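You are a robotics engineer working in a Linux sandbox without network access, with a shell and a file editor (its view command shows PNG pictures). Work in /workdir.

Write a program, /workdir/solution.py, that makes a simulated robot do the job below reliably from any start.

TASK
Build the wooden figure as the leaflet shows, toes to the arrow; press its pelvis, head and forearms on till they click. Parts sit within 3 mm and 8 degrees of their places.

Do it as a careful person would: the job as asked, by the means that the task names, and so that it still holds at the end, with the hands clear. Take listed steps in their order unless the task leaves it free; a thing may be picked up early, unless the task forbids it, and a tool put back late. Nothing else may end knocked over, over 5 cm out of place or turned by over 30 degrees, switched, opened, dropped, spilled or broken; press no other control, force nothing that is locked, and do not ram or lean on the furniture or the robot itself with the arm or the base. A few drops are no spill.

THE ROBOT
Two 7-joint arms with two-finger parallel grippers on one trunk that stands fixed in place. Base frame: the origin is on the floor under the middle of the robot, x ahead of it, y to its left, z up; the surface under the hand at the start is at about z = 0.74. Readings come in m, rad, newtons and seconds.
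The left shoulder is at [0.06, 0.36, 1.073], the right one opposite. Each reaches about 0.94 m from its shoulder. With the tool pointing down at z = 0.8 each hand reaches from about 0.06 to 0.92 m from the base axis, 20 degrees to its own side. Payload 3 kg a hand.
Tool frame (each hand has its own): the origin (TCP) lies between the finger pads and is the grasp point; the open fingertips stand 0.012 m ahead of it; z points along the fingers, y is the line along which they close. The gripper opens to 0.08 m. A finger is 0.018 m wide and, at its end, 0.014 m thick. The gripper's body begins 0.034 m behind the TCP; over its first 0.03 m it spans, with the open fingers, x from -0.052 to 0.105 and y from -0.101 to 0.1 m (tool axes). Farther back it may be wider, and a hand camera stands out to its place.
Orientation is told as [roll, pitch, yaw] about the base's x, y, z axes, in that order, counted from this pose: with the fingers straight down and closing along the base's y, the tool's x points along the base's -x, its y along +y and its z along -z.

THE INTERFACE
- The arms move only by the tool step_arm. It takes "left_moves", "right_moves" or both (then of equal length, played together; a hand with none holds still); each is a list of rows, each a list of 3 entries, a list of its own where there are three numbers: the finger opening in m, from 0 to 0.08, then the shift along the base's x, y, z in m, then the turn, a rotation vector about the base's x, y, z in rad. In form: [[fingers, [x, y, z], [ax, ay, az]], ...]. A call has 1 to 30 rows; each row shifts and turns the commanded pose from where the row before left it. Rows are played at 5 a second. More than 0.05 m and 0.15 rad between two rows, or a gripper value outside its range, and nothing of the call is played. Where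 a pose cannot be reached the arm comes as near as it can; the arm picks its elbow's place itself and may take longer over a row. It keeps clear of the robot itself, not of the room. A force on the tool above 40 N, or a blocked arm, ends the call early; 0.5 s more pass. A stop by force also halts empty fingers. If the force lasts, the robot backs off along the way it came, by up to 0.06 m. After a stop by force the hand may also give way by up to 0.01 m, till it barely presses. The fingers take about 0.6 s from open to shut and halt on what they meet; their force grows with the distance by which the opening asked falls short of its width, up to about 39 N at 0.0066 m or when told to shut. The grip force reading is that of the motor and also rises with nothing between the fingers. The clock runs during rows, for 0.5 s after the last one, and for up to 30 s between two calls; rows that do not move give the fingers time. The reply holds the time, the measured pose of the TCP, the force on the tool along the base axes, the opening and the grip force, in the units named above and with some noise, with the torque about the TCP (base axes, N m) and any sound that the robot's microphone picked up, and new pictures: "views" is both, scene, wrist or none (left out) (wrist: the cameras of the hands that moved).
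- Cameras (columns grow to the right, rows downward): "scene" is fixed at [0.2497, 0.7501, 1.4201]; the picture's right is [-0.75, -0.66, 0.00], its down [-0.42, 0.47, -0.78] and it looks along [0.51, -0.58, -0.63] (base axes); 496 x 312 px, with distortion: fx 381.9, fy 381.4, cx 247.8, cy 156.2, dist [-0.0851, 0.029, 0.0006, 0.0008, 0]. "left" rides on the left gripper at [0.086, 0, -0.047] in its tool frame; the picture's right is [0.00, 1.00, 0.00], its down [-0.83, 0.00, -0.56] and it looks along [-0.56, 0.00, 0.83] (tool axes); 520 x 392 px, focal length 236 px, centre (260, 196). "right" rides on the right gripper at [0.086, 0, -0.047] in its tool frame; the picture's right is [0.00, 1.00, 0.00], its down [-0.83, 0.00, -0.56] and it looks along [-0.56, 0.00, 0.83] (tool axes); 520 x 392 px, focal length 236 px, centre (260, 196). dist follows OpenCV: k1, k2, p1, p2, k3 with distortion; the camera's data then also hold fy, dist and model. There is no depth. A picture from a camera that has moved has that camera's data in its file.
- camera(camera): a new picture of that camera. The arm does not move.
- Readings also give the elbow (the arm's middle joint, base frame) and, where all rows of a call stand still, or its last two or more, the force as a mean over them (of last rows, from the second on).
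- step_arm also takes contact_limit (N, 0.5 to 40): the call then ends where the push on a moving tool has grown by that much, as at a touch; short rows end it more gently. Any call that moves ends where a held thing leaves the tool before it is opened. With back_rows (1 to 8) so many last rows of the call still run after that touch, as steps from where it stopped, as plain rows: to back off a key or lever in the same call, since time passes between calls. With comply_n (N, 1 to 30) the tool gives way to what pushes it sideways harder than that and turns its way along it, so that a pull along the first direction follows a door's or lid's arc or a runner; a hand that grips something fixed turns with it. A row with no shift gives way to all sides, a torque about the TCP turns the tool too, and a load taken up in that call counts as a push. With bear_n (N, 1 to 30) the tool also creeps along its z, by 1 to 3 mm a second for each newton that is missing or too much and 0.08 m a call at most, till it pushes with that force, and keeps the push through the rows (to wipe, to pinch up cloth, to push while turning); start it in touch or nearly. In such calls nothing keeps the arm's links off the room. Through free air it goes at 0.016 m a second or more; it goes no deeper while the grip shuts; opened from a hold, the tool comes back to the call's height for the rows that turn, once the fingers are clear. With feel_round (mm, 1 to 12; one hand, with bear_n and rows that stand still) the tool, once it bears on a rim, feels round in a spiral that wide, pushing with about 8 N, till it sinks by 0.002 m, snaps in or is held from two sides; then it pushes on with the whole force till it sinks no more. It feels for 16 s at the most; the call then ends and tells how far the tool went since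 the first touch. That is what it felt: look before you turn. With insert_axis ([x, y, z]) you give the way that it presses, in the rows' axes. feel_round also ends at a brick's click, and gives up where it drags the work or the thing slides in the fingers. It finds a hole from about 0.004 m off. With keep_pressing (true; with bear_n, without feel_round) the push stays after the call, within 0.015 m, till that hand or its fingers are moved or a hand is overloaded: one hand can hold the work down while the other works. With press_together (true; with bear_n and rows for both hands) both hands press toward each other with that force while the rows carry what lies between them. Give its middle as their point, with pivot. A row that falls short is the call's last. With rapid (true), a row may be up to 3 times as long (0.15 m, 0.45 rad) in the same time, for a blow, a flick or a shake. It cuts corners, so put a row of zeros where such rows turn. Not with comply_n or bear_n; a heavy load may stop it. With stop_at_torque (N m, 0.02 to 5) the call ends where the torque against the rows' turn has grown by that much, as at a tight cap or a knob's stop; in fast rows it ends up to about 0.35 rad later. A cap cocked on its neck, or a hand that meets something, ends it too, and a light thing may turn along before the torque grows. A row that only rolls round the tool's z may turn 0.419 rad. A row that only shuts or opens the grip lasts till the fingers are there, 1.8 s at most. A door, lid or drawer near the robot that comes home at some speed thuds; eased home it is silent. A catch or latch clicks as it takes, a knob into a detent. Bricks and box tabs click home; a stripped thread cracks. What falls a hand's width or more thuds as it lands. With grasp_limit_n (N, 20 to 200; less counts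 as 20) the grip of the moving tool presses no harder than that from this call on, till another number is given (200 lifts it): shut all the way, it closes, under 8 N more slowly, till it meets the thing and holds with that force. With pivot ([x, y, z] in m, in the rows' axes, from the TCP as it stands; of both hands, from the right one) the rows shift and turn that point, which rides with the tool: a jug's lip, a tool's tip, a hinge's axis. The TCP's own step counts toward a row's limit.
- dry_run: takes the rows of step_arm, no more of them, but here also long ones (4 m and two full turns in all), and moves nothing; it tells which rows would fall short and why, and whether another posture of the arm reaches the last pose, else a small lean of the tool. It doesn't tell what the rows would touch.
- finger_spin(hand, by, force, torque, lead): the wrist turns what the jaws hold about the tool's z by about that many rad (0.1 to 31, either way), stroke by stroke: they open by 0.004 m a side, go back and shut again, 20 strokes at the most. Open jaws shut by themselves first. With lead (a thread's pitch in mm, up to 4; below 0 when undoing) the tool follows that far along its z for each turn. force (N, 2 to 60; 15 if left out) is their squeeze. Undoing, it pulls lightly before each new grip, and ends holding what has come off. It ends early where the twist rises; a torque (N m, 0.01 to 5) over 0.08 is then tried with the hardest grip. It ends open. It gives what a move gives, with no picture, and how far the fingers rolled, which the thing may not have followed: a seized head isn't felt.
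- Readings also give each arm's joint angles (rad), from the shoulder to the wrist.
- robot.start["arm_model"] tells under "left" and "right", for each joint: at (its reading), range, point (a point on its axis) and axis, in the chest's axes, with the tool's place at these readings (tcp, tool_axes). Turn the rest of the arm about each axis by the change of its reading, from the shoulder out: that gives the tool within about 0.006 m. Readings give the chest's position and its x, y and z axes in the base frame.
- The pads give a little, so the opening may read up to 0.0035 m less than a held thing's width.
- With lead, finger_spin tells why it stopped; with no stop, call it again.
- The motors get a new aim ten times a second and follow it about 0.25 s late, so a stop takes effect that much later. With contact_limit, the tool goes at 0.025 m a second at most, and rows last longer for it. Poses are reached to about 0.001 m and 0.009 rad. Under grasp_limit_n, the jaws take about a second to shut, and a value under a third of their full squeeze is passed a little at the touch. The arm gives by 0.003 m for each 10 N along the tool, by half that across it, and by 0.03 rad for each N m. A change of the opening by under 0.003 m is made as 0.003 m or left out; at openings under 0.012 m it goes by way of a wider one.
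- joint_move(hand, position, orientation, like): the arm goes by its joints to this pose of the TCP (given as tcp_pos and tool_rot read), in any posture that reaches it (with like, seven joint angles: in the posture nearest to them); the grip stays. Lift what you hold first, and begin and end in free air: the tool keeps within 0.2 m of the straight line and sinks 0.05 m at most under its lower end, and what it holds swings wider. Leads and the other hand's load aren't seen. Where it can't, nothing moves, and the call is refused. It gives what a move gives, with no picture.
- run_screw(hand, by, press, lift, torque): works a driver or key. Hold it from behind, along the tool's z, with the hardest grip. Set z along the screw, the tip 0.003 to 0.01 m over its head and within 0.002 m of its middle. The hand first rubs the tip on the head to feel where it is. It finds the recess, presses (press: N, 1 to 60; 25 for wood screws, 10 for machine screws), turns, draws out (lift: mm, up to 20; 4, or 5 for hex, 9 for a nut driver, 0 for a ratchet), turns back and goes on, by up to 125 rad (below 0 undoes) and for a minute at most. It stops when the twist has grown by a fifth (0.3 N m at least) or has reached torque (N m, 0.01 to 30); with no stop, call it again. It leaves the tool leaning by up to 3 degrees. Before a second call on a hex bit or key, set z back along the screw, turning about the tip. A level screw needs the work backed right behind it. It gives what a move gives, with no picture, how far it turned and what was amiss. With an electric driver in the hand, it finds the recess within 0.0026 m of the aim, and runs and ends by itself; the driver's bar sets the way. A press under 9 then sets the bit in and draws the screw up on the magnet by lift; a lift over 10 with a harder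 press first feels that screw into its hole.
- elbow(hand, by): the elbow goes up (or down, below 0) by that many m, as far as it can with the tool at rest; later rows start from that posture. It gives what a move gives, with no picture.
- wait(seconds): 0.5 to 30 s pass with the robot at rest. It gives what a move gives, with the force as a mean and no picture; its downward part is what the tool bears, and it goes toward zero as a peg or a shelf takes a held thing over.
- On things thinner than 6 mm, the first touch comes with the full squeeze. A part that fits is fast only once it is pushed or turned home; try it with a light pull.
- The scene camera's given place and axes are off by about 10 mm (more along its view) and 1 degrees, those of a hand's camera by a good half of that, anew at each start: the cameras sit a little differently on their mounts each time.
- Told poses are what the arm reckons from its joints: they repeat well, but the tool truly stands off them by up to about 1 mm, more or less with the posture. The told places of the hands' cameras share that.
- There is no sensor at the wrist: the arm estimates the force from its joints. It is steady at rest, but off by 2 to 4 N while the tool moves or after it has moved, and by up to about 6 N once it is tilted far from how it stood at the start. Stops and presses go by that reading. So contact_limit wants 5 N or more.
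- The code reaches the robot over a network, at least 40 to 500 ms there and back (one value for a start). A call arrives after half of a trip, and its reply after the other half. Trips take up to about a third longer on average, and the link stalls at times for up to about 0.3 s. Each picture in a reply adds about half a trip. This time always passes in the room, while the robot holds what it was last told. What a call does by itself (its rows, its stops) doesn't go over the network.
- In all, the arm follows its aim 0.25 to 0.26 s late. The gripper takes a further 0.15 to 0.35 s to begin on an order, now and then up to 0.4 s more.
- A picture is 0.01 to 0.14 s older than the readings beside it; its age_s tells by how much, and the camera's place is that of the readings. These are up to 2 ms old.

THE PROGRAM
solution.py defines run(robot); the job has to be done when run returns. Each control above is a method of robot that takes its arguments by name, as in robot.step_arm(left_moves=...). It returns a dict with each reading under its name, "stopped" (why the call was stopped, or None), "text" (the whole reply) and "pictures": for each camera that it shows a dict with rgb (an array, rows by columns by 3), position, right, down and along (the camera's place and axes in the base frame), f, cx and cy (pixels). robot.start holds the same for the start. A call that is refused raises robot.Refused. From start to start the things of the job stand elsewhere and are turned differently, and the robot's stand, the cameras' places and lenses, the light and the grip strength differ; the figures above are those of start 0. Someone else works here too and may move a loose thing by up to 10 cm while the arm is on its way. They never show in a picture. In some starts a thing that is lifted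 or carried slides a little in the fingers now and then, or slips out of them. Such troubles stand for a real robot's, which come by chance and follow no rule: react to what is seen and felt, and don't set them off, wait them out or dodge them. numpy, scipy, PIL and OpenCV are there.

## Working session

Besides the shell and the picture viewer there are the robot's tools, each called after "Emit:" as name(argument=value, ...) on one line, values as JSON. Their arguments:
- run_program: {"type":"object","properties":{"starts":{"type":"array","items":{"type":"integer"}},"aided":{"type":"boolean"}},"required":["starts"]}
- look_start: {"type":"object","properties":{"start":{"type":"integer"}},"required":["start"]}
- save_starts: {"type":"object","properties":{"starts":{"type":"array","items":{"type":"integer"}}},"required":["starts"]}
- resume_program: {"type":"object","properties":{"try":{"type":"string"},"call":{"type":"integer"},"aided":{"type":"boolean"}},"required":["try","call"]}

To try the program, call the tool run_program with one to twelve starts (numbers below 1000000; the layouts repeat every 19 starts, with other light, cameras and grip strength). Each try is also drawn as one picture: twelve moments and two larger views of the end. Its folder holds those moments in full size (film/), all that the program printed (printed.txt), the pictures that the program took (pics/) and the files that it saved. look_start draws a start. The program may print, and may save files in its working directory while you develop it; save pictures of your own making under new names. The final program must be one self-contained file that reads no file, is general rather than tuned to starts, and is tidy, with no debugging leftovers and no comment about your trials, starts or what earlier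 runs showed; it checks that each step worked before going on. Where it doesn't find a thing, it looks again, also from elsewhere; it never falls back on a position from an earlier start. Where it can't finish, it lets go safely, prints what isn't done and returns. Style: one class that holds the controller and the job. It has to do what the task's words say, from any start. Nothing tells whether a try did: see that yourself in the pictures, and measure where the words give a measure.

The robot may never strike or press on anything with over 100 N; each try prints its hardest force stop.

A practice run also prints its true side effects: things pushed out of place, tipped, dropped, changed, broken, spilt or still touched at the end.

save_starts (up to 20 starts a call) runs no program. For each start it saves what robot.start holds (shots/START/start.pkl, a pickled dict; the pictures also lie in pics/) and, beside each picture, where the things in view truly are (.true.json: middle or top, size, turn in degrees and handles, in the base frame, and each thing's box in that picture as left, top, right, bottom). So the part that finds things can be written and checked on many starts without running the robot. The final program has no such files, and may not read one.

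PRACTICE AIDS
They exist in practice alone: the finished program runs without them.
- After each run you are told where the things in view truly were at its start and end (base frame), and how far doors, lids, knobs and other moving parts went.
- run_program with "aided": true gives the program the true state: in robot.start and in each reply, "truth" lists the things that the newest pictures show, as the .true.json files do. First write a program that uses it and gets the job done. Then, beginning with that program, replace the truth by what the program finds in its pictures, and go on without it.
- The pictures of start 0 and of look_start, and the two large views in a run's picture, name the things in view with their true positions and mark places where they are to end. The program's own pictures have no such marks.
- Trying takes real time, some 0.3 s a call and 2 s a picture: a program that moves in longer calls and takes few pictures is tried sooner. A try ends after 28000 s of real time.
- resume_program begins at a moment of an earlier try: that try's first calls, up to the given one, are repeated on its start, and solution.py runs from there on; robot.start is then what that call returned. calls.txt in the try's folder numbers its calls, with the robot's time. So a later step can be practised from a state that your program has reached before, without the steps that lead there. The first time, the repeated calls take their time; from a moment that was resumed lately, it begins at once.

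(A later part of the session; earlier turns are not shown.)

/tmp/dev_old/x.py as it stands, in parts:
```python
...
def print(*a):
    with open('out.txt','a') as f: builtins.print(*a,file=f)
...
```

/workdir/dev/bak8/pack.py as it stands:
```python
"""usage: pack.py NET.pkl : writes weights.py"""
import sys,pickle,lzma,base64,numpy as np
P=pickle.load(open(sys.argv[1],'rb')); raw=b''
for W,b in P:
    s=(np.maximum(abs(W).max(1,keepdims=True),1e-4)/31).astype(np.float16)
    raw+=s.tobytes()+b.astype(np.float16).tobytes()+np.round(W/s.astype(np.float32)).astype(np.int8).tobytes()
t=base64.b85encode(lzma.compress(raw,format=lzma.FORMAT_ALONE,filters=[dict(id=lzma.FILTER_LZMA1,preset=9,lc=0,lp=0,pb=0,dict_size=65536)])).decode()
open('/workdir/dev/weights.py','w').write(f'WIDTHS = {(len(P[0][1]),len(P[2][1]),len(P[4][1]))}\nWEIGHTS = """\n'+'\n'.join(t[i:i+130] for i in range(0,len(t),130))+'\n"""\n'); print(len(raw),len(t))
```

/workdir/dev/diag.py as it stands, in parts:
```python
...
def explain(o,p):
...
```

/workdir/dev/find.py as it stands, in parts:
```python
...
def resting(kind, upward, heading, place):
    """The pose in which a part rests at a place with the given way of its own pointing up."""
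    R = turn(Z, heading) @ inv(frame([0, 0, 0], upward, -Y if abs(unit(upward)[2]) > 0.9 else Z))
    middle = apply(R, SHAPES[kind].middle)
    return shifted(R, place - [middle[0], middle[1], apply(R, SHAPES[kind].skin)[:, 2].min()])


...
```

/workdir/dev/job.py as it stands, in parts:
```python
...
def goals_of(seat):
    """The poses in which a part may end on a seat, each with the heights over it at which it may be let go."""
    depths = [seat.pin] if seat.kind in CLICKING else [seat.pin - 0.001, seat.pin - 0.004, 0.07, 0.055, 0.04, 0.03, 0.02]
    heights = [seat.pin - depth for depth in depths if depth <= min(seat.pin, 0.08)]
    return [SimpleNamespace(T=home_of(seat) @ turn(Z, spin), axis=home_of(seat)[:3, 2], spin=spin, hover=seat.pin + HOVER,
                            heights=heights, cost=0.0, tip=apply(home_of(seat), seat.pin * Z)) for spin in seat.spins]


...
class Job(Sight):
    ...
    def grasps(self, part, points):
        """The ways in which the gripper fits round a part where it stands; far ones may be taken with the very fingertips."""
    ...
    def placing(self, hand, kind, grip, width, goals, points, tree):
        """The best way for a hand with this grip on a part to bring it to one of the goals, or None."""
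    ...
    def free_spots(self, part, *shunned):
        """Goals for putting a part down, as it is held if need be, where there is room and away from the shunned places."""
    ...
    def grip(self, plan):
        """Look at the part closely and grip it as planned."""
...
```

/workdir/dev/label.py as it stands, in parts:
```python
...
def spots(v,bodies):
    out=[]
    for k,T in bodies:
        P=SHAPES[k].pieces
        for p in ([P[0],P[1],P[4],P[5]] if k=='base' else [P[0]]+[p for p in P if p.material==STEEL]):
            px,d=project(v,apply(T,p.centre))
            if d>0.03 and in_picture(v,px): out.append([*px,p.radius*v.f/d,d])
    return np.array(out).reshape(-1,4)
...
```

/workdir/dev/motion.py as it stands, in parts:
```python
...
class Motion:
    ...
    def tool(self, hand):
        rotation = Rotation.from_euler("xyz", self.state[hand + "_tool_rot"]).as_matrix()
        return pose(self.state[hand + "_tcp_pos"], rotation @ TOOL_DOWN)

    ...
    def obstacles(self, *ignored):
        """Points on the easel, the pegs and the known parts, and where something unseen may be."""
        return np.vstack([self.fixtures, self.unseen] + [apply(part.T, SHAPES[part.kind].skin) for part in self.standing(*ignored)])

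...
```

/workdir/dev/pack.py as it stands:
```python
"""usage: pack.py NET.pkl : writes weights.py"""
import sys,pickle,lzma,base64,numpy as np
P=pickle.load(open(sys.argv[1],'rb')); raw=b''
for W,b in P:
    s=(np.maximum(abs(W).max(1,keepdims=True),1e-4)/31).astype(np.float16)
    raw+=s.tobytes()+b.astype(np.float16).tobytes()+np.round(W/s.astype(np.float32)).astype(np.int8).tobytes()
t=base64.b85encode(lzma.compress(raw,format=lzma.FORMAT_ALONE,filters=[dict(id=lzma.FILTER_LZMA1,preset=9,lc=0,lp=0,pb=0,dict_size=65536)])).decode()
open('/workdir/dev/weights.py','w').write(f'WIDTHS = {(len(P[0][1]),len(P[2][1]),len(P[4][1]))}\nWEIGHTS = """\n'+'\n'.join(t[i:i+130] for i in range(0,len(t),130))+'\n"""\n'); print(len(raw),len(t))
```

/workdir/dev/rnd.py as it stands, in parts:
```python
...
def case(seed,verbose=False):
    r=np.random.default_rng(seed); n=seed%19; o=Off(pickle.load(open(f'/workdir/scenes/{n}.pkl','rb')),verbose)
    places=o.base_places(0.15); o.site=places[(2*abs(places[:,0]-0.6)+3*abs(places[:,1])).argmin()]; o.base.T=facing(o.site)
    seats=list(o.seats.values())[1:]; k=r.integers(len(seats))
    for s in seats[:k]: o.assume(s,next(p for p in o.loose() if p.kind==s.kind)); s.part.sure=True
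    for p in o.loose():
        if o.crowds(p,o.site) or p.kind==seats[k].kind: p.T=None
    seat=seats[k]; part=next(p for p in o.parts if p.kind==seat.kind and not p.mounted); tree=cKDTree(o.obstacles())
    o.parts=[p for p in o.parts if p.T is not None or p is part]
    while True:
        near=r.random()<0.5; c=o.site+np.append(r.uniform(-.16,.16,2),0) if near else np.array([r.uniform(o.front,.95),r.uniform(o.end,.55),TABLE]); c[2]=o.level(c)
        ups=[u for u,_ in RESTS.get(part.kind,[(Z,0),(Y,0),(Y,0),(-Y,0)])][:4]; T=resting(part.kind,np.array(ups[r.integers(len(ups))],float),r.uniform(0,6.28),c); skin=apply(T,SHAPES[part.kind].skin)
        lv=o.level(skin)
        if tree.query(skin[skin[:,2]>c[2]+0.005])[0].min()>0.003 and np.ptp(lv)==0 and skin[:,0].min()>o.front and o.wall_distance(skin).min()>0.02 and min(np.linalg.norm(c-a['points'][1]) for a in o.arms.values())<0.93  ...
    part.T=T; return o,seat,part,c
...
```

```bash
cd /workdir/dev; export OPENBLAS_NUM_THREADS=1; sed -i 's/next(p for p in o.loose() if p.kind==s.kind)/next(p for p in o.parts if p.kind==s.kind and not p.mounted)/' rnd.py; (timeout 575 python3 rnd.py 0 300 > /tmp/rnd0.log 2>&1); grep -c " ok " /tmp/rnd0.log; grep -v " ok " /tmp/rnd0.log | cut -c1-130; tail -1 /tmp/train.log
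```

```text
125
7 FAIL forearm at [ 0.85 -0.32] rel [ 0.24 -0.32] lev0 up0.0 fix49 wall273 0s NO forearm; !! no forearm can be taken
15 FAIL forearm at [ 0.65 -0.62] rel [ 0.05 -0.62] lev0 up0.0 fix164 wall75 0s NO forearm; !! no forearm can be taken
38 FAIL knee at [0.67 0.04] rel [0.07 0.04] lev0 up0.0 fix154 wall535 0s NO knee; !! no knee can be taken
40 FAIL waist at [ 0.91 -0.46] rel [ 0.32 -0.46] lev0 up0.0 fix359 wall84 1s NO waist; !! no waist can be taken
42 FAIL foot at [0.84 0.3 ] rel [0.24 0.3 ] lev0 up0.0 fix65 wall367 18s + foot; + foot; + foot; + foot; !! no foot can be taken
43 FAIL pelvis at [ 0.9 -0.3] rel [ 0.3 -0.3] lev0 up-0.1 fix104 wall311 2s NO pelvis; !! no pelvis can be taken
45 FAIL forearm at [0.86 0.1 ] rel [0.25 0.1 ] lev0 up0.0 fix129 wall355 0s NO forearm; !! no forearm can be taken
47 FAIL foot at [ 0.71 -0.41] rel [ 0.11 -0.41] lev0 up0.0 fix115 wall132 20s + foot; + foot; + foot; + foot; !! no foot can be ta
49 FAIL foot at [0.67 0.13] rel [0.07 0.13] lev0 up0.0 fix107 wall545 21s + foot; + foot; + foot; + foot; !! no foot can be taken
52 FAIL forearm at [ 0.62 -0.7 ] rel [ 0.01 -0.67] lev0 up0.0 fix205 wall40 0s NO forearm; !! no forearm can be taken
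57 FAIL foot at [ 0.71 -0.05] rel [ 0.11 -0.05] lev0 up0.0 fix75 wall493 22s + foot; + foot; + foot; + foot; !! no foot can be tak
64 FAIL pelvis at [0.76 0.04] rel [0.16 0.04] lev0 up-0.1 fix187 wall453 2s NO pelvis; !! no pelvis can be taken
75 FAIL neck at [0.66 0.06] rel [0.05 0.06] lev0 up1.0 fix170 wall511 0s NO neck; !! no neck can be taken
79 FAIL foot at [ 0.59 -0.04] rel [-0.01 -0.04] lev22 up0.0 fix92 wall431 26s + foot; + foot; + foot; + foot; !! no foot can be ta
81 FAIL foot at [0.74 0.04] rel [0.13 0.04] lev0 up0.0 fix150 wall476 18s + foot; + foot; + foot; + foot; !! no foot can be taken
86 FAIL forearm at [ 0.53 -0.05] rel [-0.07 -0.05] lev0 up0.0 fix239 wall542 0s NO forearm; !! no forearm can be taken
89 FAIL upper arm at [ 0.79 -0.65] rel [ 0.18 -0.65] lev0 up0.0 fix281 wall44 1s NO upper arm; !! no upper arm can be taken
108 FAIL foot at [0.6  0.13] rel [-0.01  0.13] lev8 up0.0 fix32 wall474 27s + foot; + foot; + foot; + foot; !! no foot can be take
123 FAIL foot at [ 0.92 -0.23] rel [ 0.32 -0.23] lev0 up-0.5 fix119 wall305 13s NO foot; + chest; + foot; + foot; + foot; !! no fo
24000 0.1265 2075
```

```bash
cd /workdir/dev; export OPENBLAS_NUM_THREADS=1; cat ev.py; (timeout 500 python3 ev.py 'start44 025_start66' net4.pkl net5.pkl 2>&1 | cut -c1-250 &) ; cat > /tmp/dr.py <<'E'
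import sys; sys.path.insert(0,'/workdir/dev')
from rnd import *
from diag import explain
for seed in eval(sys.argv[1]):
    o,seat,part,c=case(seed); print('##',seed); explain(o,part)
E
python3 /tmp/dr.py '[47,7,86,38]' | cut -c1-150; wait; sleep 20
```

```text
import sys,pickle,numpy as np,cv2,train
for n in sys.argv[2:]:
    P=pickle.load(open(n,'rb')); C=np.zeros((6,6)); 
    for r in sys.argv[1].split(','):
        R=np.load(f'/workdir/lab/{r}_rgb.npy',mmap_mode='r'); L=np.load(f'/workdir/lab/{r}_lab.npy',mmap_mode='r')
        G=np.load(f'/workdir/lab/{r}_gain.npy')
        for i in range(0,len(R),3):
            p=train.segment(P,(R[i]*G[i]).round().clip(0,255).astype(np.uint8)).argmax(0); l=np.array(L[i]); ok=(cv2.dilate(l,np.ones((4,4)))==cv2.erode(l,np.ones((4,4))))[1::2,1::2]; l=l[1::2,1::2]; ok&=l<6
            C+=np.bincount(l[ok]*6+p[ok],minlength=36).reshape(6,6)
    print(n,'recall',(np.diag(C)/C.sum(1)).round(3),'prec',(np.diag(C)/C.sum(0)).round(3))
Traceback (most recent call last):
  File "/workdir/dev/ev.py", line 5, in <module>
    R=np.load(f'/workdir/lab/{r}_rgb.npy',mmap_mode='r'); L=np.load(f'/workdir/lab/{r}_lab.npy',mmap_mode='r')
FileNotFoundError: [Errno 2] No such file or directory: '/workdir/lab/start44 025_start66_rgb.npy'
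## 47
base [0.6 0. ] front 0.4960000000000003 foot [ 0.71 -0.41  0.75] [ 0.98 -0.21  0.  ] [('upper arm', array([-70.,  26.]))]
grasps 3 w/o others 17 spots 80
w0.045 z[-0.25  0.05 -0.97] x[-0.94  0.2   0.26] ['ik', 'OK']
w0.045 z[ 0.  0. -1.] x[ 0.98 -0.21  0.  ] ['ik', 'OK']
w0.045 z[-0.25  0.05 -0.97] x[ 0.94 -0.2  -0.26] ['ik', 'OK']
3
## 7
base [0.6 0. ] front 0.49400000000000027 forearm [ 0.85 -0.32  0.75] [-0.31  0.95  0.  ] []
grasps 0 w/o others 0 spots 92
0
## 86
base [0.6 0. ] front 0.49400000000000027 forearm [ 0.53 -0.05  0.75] [-0.74  0.67  0.  ] []
grasps 0 w/o others 0 spots 78
0
## 38
base [0.6 0. ] front 0.49400000000000027 knee [0.67 0.04 0.75] [ 0.91 -0.41  0.  ] [('upper arm', array([39., 23.]))]
grasps 0 w/o others 0 spots 72
0
```

```bash
cd /workdir/dev; export OPENBLAS_NUM_THREADS=1; (timeout 500 python3 ev.py 010_start44,025_start66 net4.pkl net5.pkl 2>&1 | cut -c1-250 &) ; cat > /tmp/dr2.py <<'E'
import sys; sys.path.insert(0,'/workdir/dev')
from rnd import *
o,seat,part,c=case(81); part.T=resting('foot',X,0.3,np.array([0.6,0.3,TABLE])); o.parts=[p for p in o.parts if p.mounted or p is part]
pts=o.obstacles(part); tree=cKDTree(pts); spots=o.free_spots(part); print(len(spots),[(round(g.T[2,2],1),round(g.cost,1)) for g in spots[:40:4]])
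for g in o.grasps(part,pts):
    w=o.placing('left','foot',g.grip,g.width,[s for s in spots if s.T[2,2]>.9],pts,tree); m=o.placing('left','foot',g.grip,g.width,goals_of(seat),pts,tree)
    print(g.width,g.tool[:3,2],g.tool[2,0].round(2),'inhand',g.grip[:3,2],'up',w and round(w.cost,1),'mount',m and round(m.cost,1))
E
python3 /tmp/dr2.py | awk 'NR<2||NR%2==0' | cut -c1-130; sleep 100
```

```text
80 [(np.float64(1.0), np.float64(0.9)), (np.float64(1.0), np.float64(0.9)), (np.float64(0.0), np.float64(5.9)), (np.float64(0.0), 
0.045 [ 0.  0. -1.] 0.0 inhand [ 1. -0.  0.] up None mount None
0.045 [ 0.43  0.13 -0.89] 0.45 inhand [ 0.89 -0.    0.45] up None mount None
0.045 [ 0.72  0.22 -0.66] 0.75 inhand [0.66 0.   0.75] up None mount None
0.045 [ 0.  0. -1.] 0.0 inhand [-1.  0.  0.] up None mount None
0.045 [-0.43 -0.13 -0.89] 0.45 inhand [-0.89  0.   -0.45] up None mount None
0.045 [-0.72 -0.22 -0.66] 0.75 inhand [-0.66 -0.   -0.75] up None mount None
0.015 [ 0.  0. -1.] 0.0 inhand [-0.  1.  0.] up None mount None
0.015 [-0.13  0.43 -0.89] 0.45 inhand [-0.  1. -0.] up None mount None
0.015 [-0.22  0.72 -0.66] 0.75 inhand [0. 1. 0.] up None mount None
0.015 [ 0.  0. -1.] 0.0 inhand [ 0. -1.  0.] up None mount None
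0.015 [ 0.13 -0.43 -0.89] 0.45 inhand [ 0. -1.  0.] up None mount None
0.015 [ 0.22 -0.72 -0.66] 0.75 inhand [-0. -1. -0.] up None mount None
net4.pkl recall [0.992 0.984 0.943 0.856 0.96  0.955] prec [0.999 0.883 0.697 0.339 0.983 0.973]
net5.pkl recall [0.992 0.985 0.945 0.893 0.97  0.968] prec [0.999 0.898 0.733 0.353 0.986 0.98 ]
```

```bash
cd /workdir; ls; ls dev; wc -l dev/*.py
```

```text
dev
geo.py
lab
pics
runs
scenes
shots
solution.py
start0
v
__pycache__
bak8
build.py
c2.py
cal.py
cal0.pkl
cal5.pkl
cal6.pkl
collect.py
data.py
diag.py
ev.py
find.py
gains.py
gs.py
gs3.py
harness.py
job.py
jt.py
kin.py
label.py
label2.py
label3.py
label4.py
m1.py
m2.py
m3.py
m4.py
map.py
motion.py
net.pkl
net.py
net0.pkl
net1.pkl
net2.pkl
net3.pkl
net4.pkl
net5.pkl
o.sh
offall.sh
offline.py
pack.py
ps.py
refine.py
rnd.py
s.sh
sh2.py
shapefit.py
shapes.py
show.py
sight.py
stub.txt
sub.py
t1.py
t10.py
t2.py
t3.py
t4.py
t5.py
t6.py
t7.py
t8.py
t9.py
train.py
vision.py
vm.py
vw.py
weights.py
x.py
x2.py
x3.py
    41 dev/build.py
     9 dev/c2.py
    71 dev/cal.py
    46 dev/collect.py
    51 dev/data.py
    26 dev/diag.py
    10 dev/ev.py
   223 dev/find.py
    11 dev/gains.py
    26 dev/gs.py
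    28 dev/gs3.py
   109 dev/harness.py
   672 dev/job.py
    11 dev/jt.py
    91 dev/kin.py
    77 dev/label.py
    29 dev/label2.py
    91 dev/label3.py
     9 dev/label4.py
    22 dev/m1.py
    29 dev/m2.py
     7 dev/m3.py
    13 dev/m4.py
    16 dev/map.py
   282 dev/motion.py
    39 dev/net.py
    68 dev/offline.py
     8 dev/pack.py
    18 dev/ps.py
    43 dev/refine.py
    24 dev/rnd.py
     7 dev/sh2.py
    89 dev/shapefit.py
   141 dev/shapes.py
    13 dev/show.py
   260 dev/sight.py
     4 dev/sub.py
    13 dev/t1.py
    18 dev/t10.py
    17 dev/t2.py
     6 dev/t3.py
     9 dev/t4.py
    32 dev/t5.py
    16 dev/t6.py
    21 dev/t7.py
    25 dev/t8.py
     8 dev/t9.py
   108 dev/train.py
   260 dev/vision.py
    11 dev/vm.py
    29 dev/vw.py
   253 dev/weights.py
    20 dev/x.py
     5 dev/x2.py
    16 dev/x3.py
  3581 total
```

```bash
cd /workdir/dev; export OPENBLAS_NUM_THREADS=1; python3 pack.py net5.pkl; sed -n 1,340p job.py
```

```text
37892 32407
from sight import *

HOVER = 0.025
LIFT = 0.045
ROUND = ("shin", "knee", "thigh", "waist", "neck", "head", "upper arm")
CLICKING = ("pelvis", "head", "forearm")
# Where each part is gripped: the point and the width in mm, the line of closing (None: any across the part), a cost.
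GRIPS = {
    "base": [((0, 0, 156), 32, X, 0), ((0, 0, 166), 32, X, 1), ((14, 0, 166), 4, Y, 3), ((-14, 0, 166), 4, Y, 3)],
    "foot": [((0, 0, 8), 18, X, 0), ((0, -12.5, 5), 45, Y, 2), ((0, 0, 7.5), 15, Z, 2)],
    "shin": [((0, 0, 43), 20, None, 0), ((0, 0, 30), 19, None, 1), ((0, 0, 29), 58, Z, 3)],
    "knee": [((0, 0, 7), 18, None, 0), ((0, 0, 7), 14, Z, 3)],
    "thigh": [((0, 0, 44), 24, None, 0), ((0, 0, 32), 23, None, 1), ((0, 0, 29), 58, Z, 3)],
    "pelvis": [((0, 0, 15), 52, X, 0), ((0, 0, 15), 29, Y, 1), ((10, 0, 16), 32, Z, 3), ((-10, 0, 16), 32, Z, 3),
               ((0, 0, 112), 6, X, 4), ((0, 0, 112), 6, Y, 4)],
    "waist": [((0, 0, 8.5), 26, None, 0), ((0, 0, 8.5), 17, Z, 3)],
    "chest": [((0, 0, 41), 32, Y, 0), ((0, 0, 30), 32, Y, 1), ((0, 0, 16), 49, X, 1), ((0, 0, 25), 50, Z, 3),
              *[((side * x, 0, z), width, Y, 3) for side in (1, -1) for x, z, width in ((14, 44, 31), (31, 42, 19), (45, 54, 4.6))]],
    "neck": [((0, 0, 6), 17, None, 0), ((0, 0, 6), 12, Z, 3)],
    "head": [((0, 0, 22), 29, None, 0), ((0, 0, 20.5), 41, Z, 3)],
    "upper arm": [((0, 0, 31), 17, None, 0), ((0, 0, 20), 18, None, 0.2), ((0, 0, 30.5), 61, Z, 3)],
    "forearm": [((0, 0, 55), 8.5, Y, 0), ((0, 0, 28), 12.5, None, 1.5)],
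}
# The ways of their own that may point up when parts are put down, with costs; the others stand or lie on any side.
RESTS = {"pelvis": [((0, 1, -0.11), 0), ((0, -1, -0.11), 0)],
         "foot": [(Z, 0), (X, 2), (-X, 2), ((0.85, 0, -0.53), 4), ((-0.85, 0, -0.53), 4)]}


def figure_seats():
    """The parts' places in the leaflet's order: each on a pin of its carrier, with its pose there and the pin's length."""
    seats = {"base": SimpleNamespace(name="base", kind="base", on_base=np.eye(4), part=None)}

    def add(kind, hand, carrier, at, pin):
        name, side = f"{hand} {kind}".strip(), -HANDS.get(hand, 0)
        spins = np.radians(np.arange(0, 360, 30) if kind in ROUND else side * np.array([35, 50, 65]) if kind == "foot" else [0, 180])
        at, carrier = pose(at[:3, 3] / 1000, at[:3, :3]), seats[carrier]
        seats[name] = SimpleNamespace(name=name, kind=kind, side=side, carrier=carrier, at=at, on_base=carrier.on_base @ at,
                                      pin=pin / 1000, spins=spins, spin=0.0, part=None, threaded=False)

    for (kind, z), hand in itertools.product((("foot", 22), ("shin", 37), ("knee", 95), ("thigh", 109)), HANDS):
        add(kind, hand, "base", pose([-14 * HANDS[hand], 0, z]), 184 - z)
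    add("pelvis", "", "base", pose([0, 0, 168]), 16)
    for kind, z in (("waist", 32), ("chest", 48.8), ("neck", 100), ("head", 112.5)):
        add(kind, "", "pelvis", pose([0, 0, z]), 127 - z)
    for hand in HANDS:
        add("upper arm", hand, "chest", shoulder(-HANDS[hand]) @ pose([0, 0, 9]), 18.5)
    for hand in HANDS:
        add("forearm", hand, hand + " upper arm", pose([0, 0, 50.8]), 10.2)
    return seats


def home_of(seat):
    return seat.carrier.part.T @ seat.at


def goals_of(seat):
    """The poses in which a part may end on a seat, each with the heights over it at which it may be let go."""
    depths = [seat.pin] if seat.kind in CLICKING else [seat.pin - 0.001, seat.pin - 0.004, 0.07, 0.055, 0.04, 0.03, 0.02]
    heights = [seat.pin - depth for depth in depths if depth <= min(seat.pin, 0.08)]
    return [SimpleNamespace(T=home_of(seat) @ turn(Z, spin), axis=home_of(seat)[:3, 2], spin=spin, hover=seat.pin + HOVER,
                            heights=heights, cost=0.0, tip=apply(home_of(seat), seat.pin * Z)) for spin in seat.spins]


def facing(place):
    """The base's pose at a place, with its arrow toward the robot."""
    return pose(place) @ turn(Z, -np.pi / 2)


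def behind(places, site, spread):
    """Whether places lie behind a site, as the robot sees it, and no farther than spread to its side."""
    return (places[..., 0] > site[0] - 0.05) & (abs(places[..., 1] - site[1]) < spread)


def table_goal(T, cost):
    heights = [0.0] if abs(T[2, 2]) > 0.9 else [0.0, 0.003, 0.0055]
    return SimpleNamespace(T=T, axis=Z, hover=0.035, heights=heights, cost=cost, tip=None)


def stands(hover, tip, kind, grip):
    """Tool poses behind which the camera can watch a pin's tip, with the poses halfway there and their costs.

    Where the fingers or their load would hide the tip, the tool is tipped and drawn back till the camera looks over them.
    """
    def droop(points):
        return np.arctan2(MOUNT[0, 3] - points[..., 0], points[..., 2] - MOUNT[2, 3])

    skyline = min(droop(apply(grip, SHAPES[kind].pieces[0].corners)).min(), droop(np.array([0.01, 0, 0.013])))
    for pitch, back in ((0, 0), (0, 0.03), (0.3, 0.03), (0.6, 0.04), (0.9, 0.05)):
        stand = backed(hover @ turn(Y, -pitch), back)
        if droop(apply(inv(backed(stand, 0.06)), tip)) < skyline - 0.1:
            break
    return [(stand, backed(hover @ turn(Y, -pitch / 2), back / 2), pitch)] + [(hover, hover, 2.5)] * bool(back)


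class Job(Sight):
    def __init__(self, robot):
        super().__init__(robot)
        self.seats = figure_seats()
        self.seats["base"].part = self.base
        self.site = None
        self.in_doubt, self.searches = False, 0

    # ---- planning ----

    def viewpoints(self, hand, T, opening, points, load=None):
        """Two tool poses behind T, some way apart, from which to look at what lies before it; or None."""
        poses = np.array([T @ pose([0, aside, -0.06]) for aside in (0, 0.04, -0.04, 0.06, -0.06)])
        free = self.gripper_room(poses, opening, points) > 0.005
        if load:
            tree, skin = load
            free &= [tree.query(apply(T, skin), distance_upper_bound=0.02)[0].min() > 0.008 for T in poses]
        stretch = np.linalg.norm(poses[:, :3, 3] - 0.21 * T[:3, 2] - self.arms[hand]["points"][1], axis=1)
        pairs = [[a, b] for a, b in ((1, 2), (3, 0), (4, 0)) if free[[0, a, b]].all()]
        return list(poses[min(pairs, key=lambda pair: max(*stretch[pair], 0.73))]) if pairs else None

    def grasps(self, part, points):
        """The ways in which the gripper fits round a part where it stands; far ones may be taken with the very fingertips."""
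        points, grasps = np.vstack([points, apply(part.T, SHAPES[part.kind].skin)]), []
        outward = min((middle_of(part) - arm["points"][1] for arm in self.arms.values()), key=np.linalg.norm)
        for point, width, line, cost in GRIPS[part.kind]:
            point, width = apply(part.T, np.array(point) / 1000), width / 1000
            if line is not None:
                lines = [part.T[:3, :3] @ line * side for side in (1, -1)]
            elif abs(part.T[2, 2]) > 0.95:
                lines = [unit(np.cross(part.T[:3, 2], apply(turn(Z, k * np.pi / 6), outward * [1, 1, 0]))) for k in range(12)]
            else:
                lines = [unit(np.cross(part.T[:3, 2], Z)) * side for side in (1, -1)]
            lines = [unit(line * [1, 1, 0.3]) if abs(line[2]) < 0.15 and not part.mounted else line for line in lines if abs(line[2]) < 0.45]
            tilts = [15, 27, 38, 49, 62] + [75, 90] * (part.mounted and part is not self.base)
            for line, tilt in itertools.product(lines, np.radians([0] + tilts + [-tilt for tilt in tilts])):
                T = frame(point, line[2] * line - Z, np.cross(Z, line)) @ turn(Y, tilt)
                for shy in (0, 0.008):
                    grasp = self.fitted(backed(T, shy), point, width, points)
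                    if grasp:
                        lean = np.arccos(np.clip(-T[:3, 2] @ part.T[:3, 2], -1, 1)) if part.mounted else abs(tilt)
                        grasp.grip, grasp.cost = inv(grasp.tool) @ part.T, grasp.cost + cost + lean + 50 * shy
                        grasps.append(grasp)
                        if np.linalg.norm(outward) < 0.89 or T[:3, 2] @ unit(outward) < 0.5:
                            break
        return grasps

    def fitted(self, T, point, width, points):
        """A grasp at tool pose T, raised till the fingertips are off the table, if the pads still meet the point and there is room."""
        for spare in (0.016, 0.008):
            tips = apply(T, np.vstack([block(*box.T) for box in gripper_boxes(width + spare)[:4]]))
            tool = shifted(T, max((self.level(tips) + 0.0012 - tips[:, 2]).max(), 0) * Z)
            x = apply(inv(tool), point)[0]
            if abs(x) > 0.0065:
                tool = shifted(tool, (x - np.sign(x) * 0.0065) * tool[:3, 0] * [1, 1, 0] / (1.001 - tool[2, 0] ** 2))
            x, _, z = apply(inv(tool), point)
            if z < 0.0102:
                room = self.gripper_room([backed(tool, by) for by in (0, 0.02, 0.045)], width + spare, points).min()
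                if room > 0.002:
                    return SimpleNamespace(tool=tool, width=width, opening=width + spare,
                                           cost=30 * np.hypot(x, z) + 60 * (0.016 - spare) + 100 * max(0.006 - room, 0))
        return None

    def placing(self, hand, kind, grip, width, goals, points, tree):
        """The best way for a hand with this grip on a part to bring it to one of the goals, or None."""
        ways, chains, load = [], [], (tree, apply(grip, SHAPES[kind].skin[::5]))
        for goal in goals:
            final = goal.T @ inv(grip)
            hover = shifted(final, goal.hover * goal.axis)
            if final[2, 2] > 0.45 or self.gripper_room([hover], width + 0.008, points)[0] < 0.006:
                continue
            for height in goal.heights:
                end = shifted(final, height * goal.axis)
                room = self.gripper_room([end, shifted(end, 0.012 * goal.axis), backed(end, 0.03), backed(end, 0.06)], width + 0.008, points).min()
                if room > 0.002:
                    break
            else:
                continue
            for stand, halfway, cost in [(hover, hover, 0.0)] if goal.tip is None else stands(hover, goal.tip, kind, grip):
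                viewpoints = [hover] if goal.tip is None else self.viewpoints(hand, stand, width, points, load)
                if viewpoints:
                    cost += goal.cost + 0.3 * goal.heights.index(height) + 100 * max(0.007 - room, 0)
                    ways.append(SimpleNamespace(goal=goal, height=height, hover=hover, viewpoints=viewpoints, cost=cost))
                    chains.append(viewpoints + [halfway, hover, end, backed(end, 0.06)])
        if ways:
            for way, posture, cost in zip(ways, *self.reach(hand, chains, tree)):
                way.posture, way.cost = posture, way.cost + cost
        return min((way for way in ways if np.isfinite(way.cost)), key=lambda way: way.cost, default=None)

    def reachable(self, hand, grasps, points, tree):
        """Those grasps that a hand can look at, take and go on with, the best first, with viewpoints and posture."""
        shoulder = self.arms[hand]["points"][1]
        ways = [SimpleNamespace(grasp=grasp, hand=hand, viewpoints=self.viewpoints(hand, grasp.tool, OPEN, points))
                for grasp in grasps if np.linalg.norm(backed(grasp.tool, 0.21)[:3, 3] - shoulder) < 0.81]
        ways = [way for way in ways if way.viewpoints]
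        if ways:
            for way, posture, cost in zip(ways, *self.reach(hand, [w.viewpoints + [w.grasp.tool, w.grasp.after] for w in ways], tree)):
                way.posture, way.cost = posture, cost + way.grasp.cost - HANDS[hand] * way.grasp.tool[1, 3]
        return sorted((way for way in ways if np.isfinite(way.cost)), key=lambda way: way.cost)

    def plan(self, part, goals, ignored=()):
        """The best hand and grasp to bring a part to one of the goals (with none: to press it where it is), or None."""
        points, around = self.obstacles(part, *ignored), self.obstacles(*ignored)
        tree, best, grasps = cKDTree(points), None, self.grasps(part, points)
        for grasp in grasps:
            grasp.after = shifted(grasp.tool, -0.008 * part.T[:3, 2] if goals is None else LIFT * Z)
        grasps = [grasp for grasp in grasps if self.gripper_room([grasp.after], grasp.width, points)[0] > 0.001]
        onward = {}
        for way in sorted((way for hand in HANDS for way in self.reachable(hand, grasps, around, tree)), key=lambda way: way.cost):
            if best and way.cost + 0.2 >= best.cost:
                break
            key = (way.hand, *np.round(way.grasp.grip[:3, 2 * (part.kind in ROUND):] * 300).ravel())
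            if key not in onward:
                onward[key] = SimpleNamespace(cost=0.0) if goals is None else self.placing(
                    way.hand, part.kind, way.grasp.grip, way.grasp.width, goals, points, tree)
            if onward[key] and (not best or way.cost + onward[key].cost < best.cost):
                best, way.part, way.cost = way, part, way.cost + onward[key].cost
        return best

    def lies_free(self, kind, T, tree):
        """Whether a part at this pose would rest on one level, well on the table and clear of everything."""
        skin = apply(T, SHAPES[kind].skin[::3])
        return tree.query(skin)[0].min() > 0.008 and np.ptp(self.level(skin)) == 0 and skin[:, 0].min() > self.front + 0.015

    def base_places(self, width, room=0.0):
        """Places for the base beside the boards, up to width from the middle line, with so much room round their middle."""
        places = block(np.arange(self.front + 0.08, 0.76, 0.01), np.arange(-width, width, 0.01), [TABLE])
        free = cKDTree(self.obstacles(self.base)[:, :2]).query(places[:, :2])[0] >= room
        return places[free & (board_distance(self.boards, places) > 0.073)]

    def base_spots(self):
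        """Goals for standing the base where nothing lies: where it stood, or as near to that as may be."""
        T, places = self.base.T, self.base_places(0.5, 0.078)
        distance = np.linalg.norm(places - T[:3, 3], axis=1) + (0 if upright(T) else 9 * (np.linalg.norm(places - T[:3, 3], axis=1) < 0.14))
        goals = [table_goal(frame(places[k], Z, T[:3, 0]) @ turn(Z, yaw), 1 + 10 * distance[k] + abs(yaw))
                 for k in distance.argsort()[:150:10] for yaw in (0, 0.8, -0.8)]
        return goals + [table_goal(T, 0.0)] * int(upright(T) and not len(self.unseen))

    def free_spots(self, part, *shunned):
        """Goals for putting a part down, as it is held if need be, where there is room and away from the shunned places."""
        if part is self.base:
            return self.base_spots()
        places = block(np.arange(max(self.front + 0.04, 0.4), 0.8, 0.015), np.arange(-0.48, 0.48, 0.015), [TABLE])
        places[:, 2], points = self.level(places), self.obstacles(part)
        size = np.linalg.norm(SHAPES[part.kind].skin - SHAPES[part.kind].middle, axis=1).max() if part.kind in ("pelvis", "chest") else 0.02
        low = np.minimum(cKDTree(points[:, :2]).query(places[:, :2])[0], abs(board_distance(self.boards, places)))
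        room = cKDTree(points[points[:, 2] > BOARD + 0.0085][:, :2]).query(places[:, :2])[0]
        cost = abs(places[:, 1]) + 0.7 * abs(places[:, 0] - 0.55) + 4 * np.maximum(0.115 - room, 0) + 5 * np.maximum(size + 0.01 - low, 0)
        taken = cKDTree([self.site, *shunned]).query(places)[0] < 0.16
        cost[(low < 0.02) | (room < 0.04) | taken | behind(places, self.site, 0.17)] = np.inf
        rests = [(np.array(upward, float), extra) for upward, extra in RESTS.get(part.kind, [(Z, 0), (Y, 2), (-Y, 2)])]
        if all(upward @ part.T[2, :3] < 0.99 for upward, _ in rests):
            rests.append((part.T[2, :3], 9))
        rests = [(upward, extra and extra + 3 * (upward @ part.T[2, :3] > 0.99)) for upward, extra in rests]
        goals, tree = [], cKDTree(points)
        while np.isfinite(cost.min()) and len(goals) < 72:
            place, price = places[cost.argmin()], 5 * cost.min()
            poses = [(resting(part.kind, upward, k * np.pi / 4, place), extra)
                     for upward, extra in rests for k in range(8)]
            if part in self.held.values():
                depth = max(apply(part.grip, SHAPES[part.kind].skin)[:, 2].max(), 0.014)
                poses += [(frame(place + depth * Z, -Z, turn(Z, k * np.pi / 2)[:3, 0]) @ part.grip, 14) for k in range(4)]
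            goals += [table_goal(T, price + extra) for T, extra in poses if self.lies_free(part.kind, T, tree)]
            cost[np.linalg.norm(places - place, axis=1) < 0.07] = np.inf
        return goals

    # ---- handling ----

    def views_from(self, hand, way):
        """Two pictures, from the viewpoints of a grasp or a placing."""
        self.travel(hand, way.viewpoints[0], way.posture)
        return [self.look(hand), self.look(hand, way.viewpoints[1])]

    def grip(self, plan):
        """Look at the part closely and grip it as planned."""
        hand, part, grasp = plan.hand, plan.part, plan.grasp
        self.opening[hand] = OPEN
        views = self.views_from(hand, plan)
        if part.mounted:
            self.measure_mounted(part, views)
        else:
            self.recognise(part, views)
        near = [g for g in self.grasps(part, self.obstacles(part)) if g.width == grasp.width
                and np.linalg.norm(gap(g.tool, grasp.tool)[1]) < 0.25 and np.linalg.norm(gap(g.tool, grasp.tool)[0]) < 0.025]
        near = [g for g in near if settle(self.arms[hand], g.tool[None], self.joints(hand)[None], 12, margin=0.08, pull=0.0)[1][0]]
        if not near:
            raise Stuck(f"the {part.kind} lies otherwise than it seemed")
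        grasp = min(near, key=lambda g: np.linalg.norm(g.grip[:3, 3] - grasp.grip[:3, 3]))
        self.opening[hand], self.way_out[hand] = grasp.opening, backed(grasp.tool, 0.06)
        self.slide(hand, backed(grasp.tool, 0.06), backed(grasp.tool, 0.04))
        if self.slide(hand, grasp.tool, step=0.005, contact_limit=10)["stopped"]:
            raise Stuck(f"the fingers met something on their way to the {part.kind}")
        self.fingers(hand, 0.0, 1)
        if not -0.005 < self.width(hand) - grasp.width < 0.003:
            self.fingers(hand, grasp.opening)
            raise Stuck(f"the fingers didn't close on the {part.kind}")
        part.grip = shifted(grasp.grip, (inv(self.tool(hand)) @ grasp.tool)[:3, 3] * [1, 0, 1])
        part.width, part.taken, part.doubts, self.held[hand] = grasp.width, part.grip, 0, part

    def pick(self, plan):
        """Grip a part, lift it off and see how it sits in the fingers."""
        hand = plan.hand
        self.grip(plan)
        self.way_out[hand] = shifted(self.tool(hand), LIFT * Z)
        self.look(hand, self.way_out[hand], step=0.008, settling=True)
        if plan.part.doubts:
            self.look(hand, shifted(self.tool(hand), 0.02 * Z), settling=True)
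        self.way_out[hand] = None
        self.check_grip(hand)

    def way_to(self, hand, goals):
        part, points = self.held[hand], self.obstacles()
        way = self.placing(hand, part.kind, part.grip, part.width, goals, points, cKDTree(points))
        if way is None:
            raise Stuck(f"the {part.kind} can't be brought to its place in this grip")
        return way

    def let_go(self, hand):
        """Open the fingers and draw back; gives a picture from there."""
        part, self.held[hand] = self.held[hand], None
        self.way_out[hand] = backed(self.tool(hand), 0.06)
        self.fingers(hand, part.width + 0.008, 4)
        view = self.look(hand, self.way_out[hand], step=0.01)
        self.way_out[hand] = None
        return view

    def put_down(self, hand, goals):
        """Lower the held part on one of the goals; one whose hold is unclear is left where it first touches."""
        part, way = self.held[hand], self.way_to(hand, goals)
        self.travel(hand, way.hover, way.posture)
        self.look(hand)
        rest = shifted(way.goal.T @ inv(part.grip), way.height * Z)
        self.way_out[hand] = shifted(rest, way.goal.hover * Z)
        if not self.slide(hand, self.way_out[hand], shifted(rest, 0.005 * Z), step=0.005, contact_limit=8)["stopped"]:
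            self.slide(hand, shifted(rest, -0.0005 * Z), step=0.0012, contact_limit=6)
        elif not part.doubts:
            self.suspect(part.kind, way.goal.T)
            raise Stuck(f"something is in the way under the {part.kind}")
        self.look(hand)
        part.T = way.goal.T
        view = self.let_go(hand)
        part.T, share, _ = fit(part.kind, part.T, [view], self.bodies(part), *leeway(part.T))
        if share < 0.5:
            self.lose(part, "didn't stay where it was put")

    def set_aside(self, part, *shunned, limit=np.inf):
```

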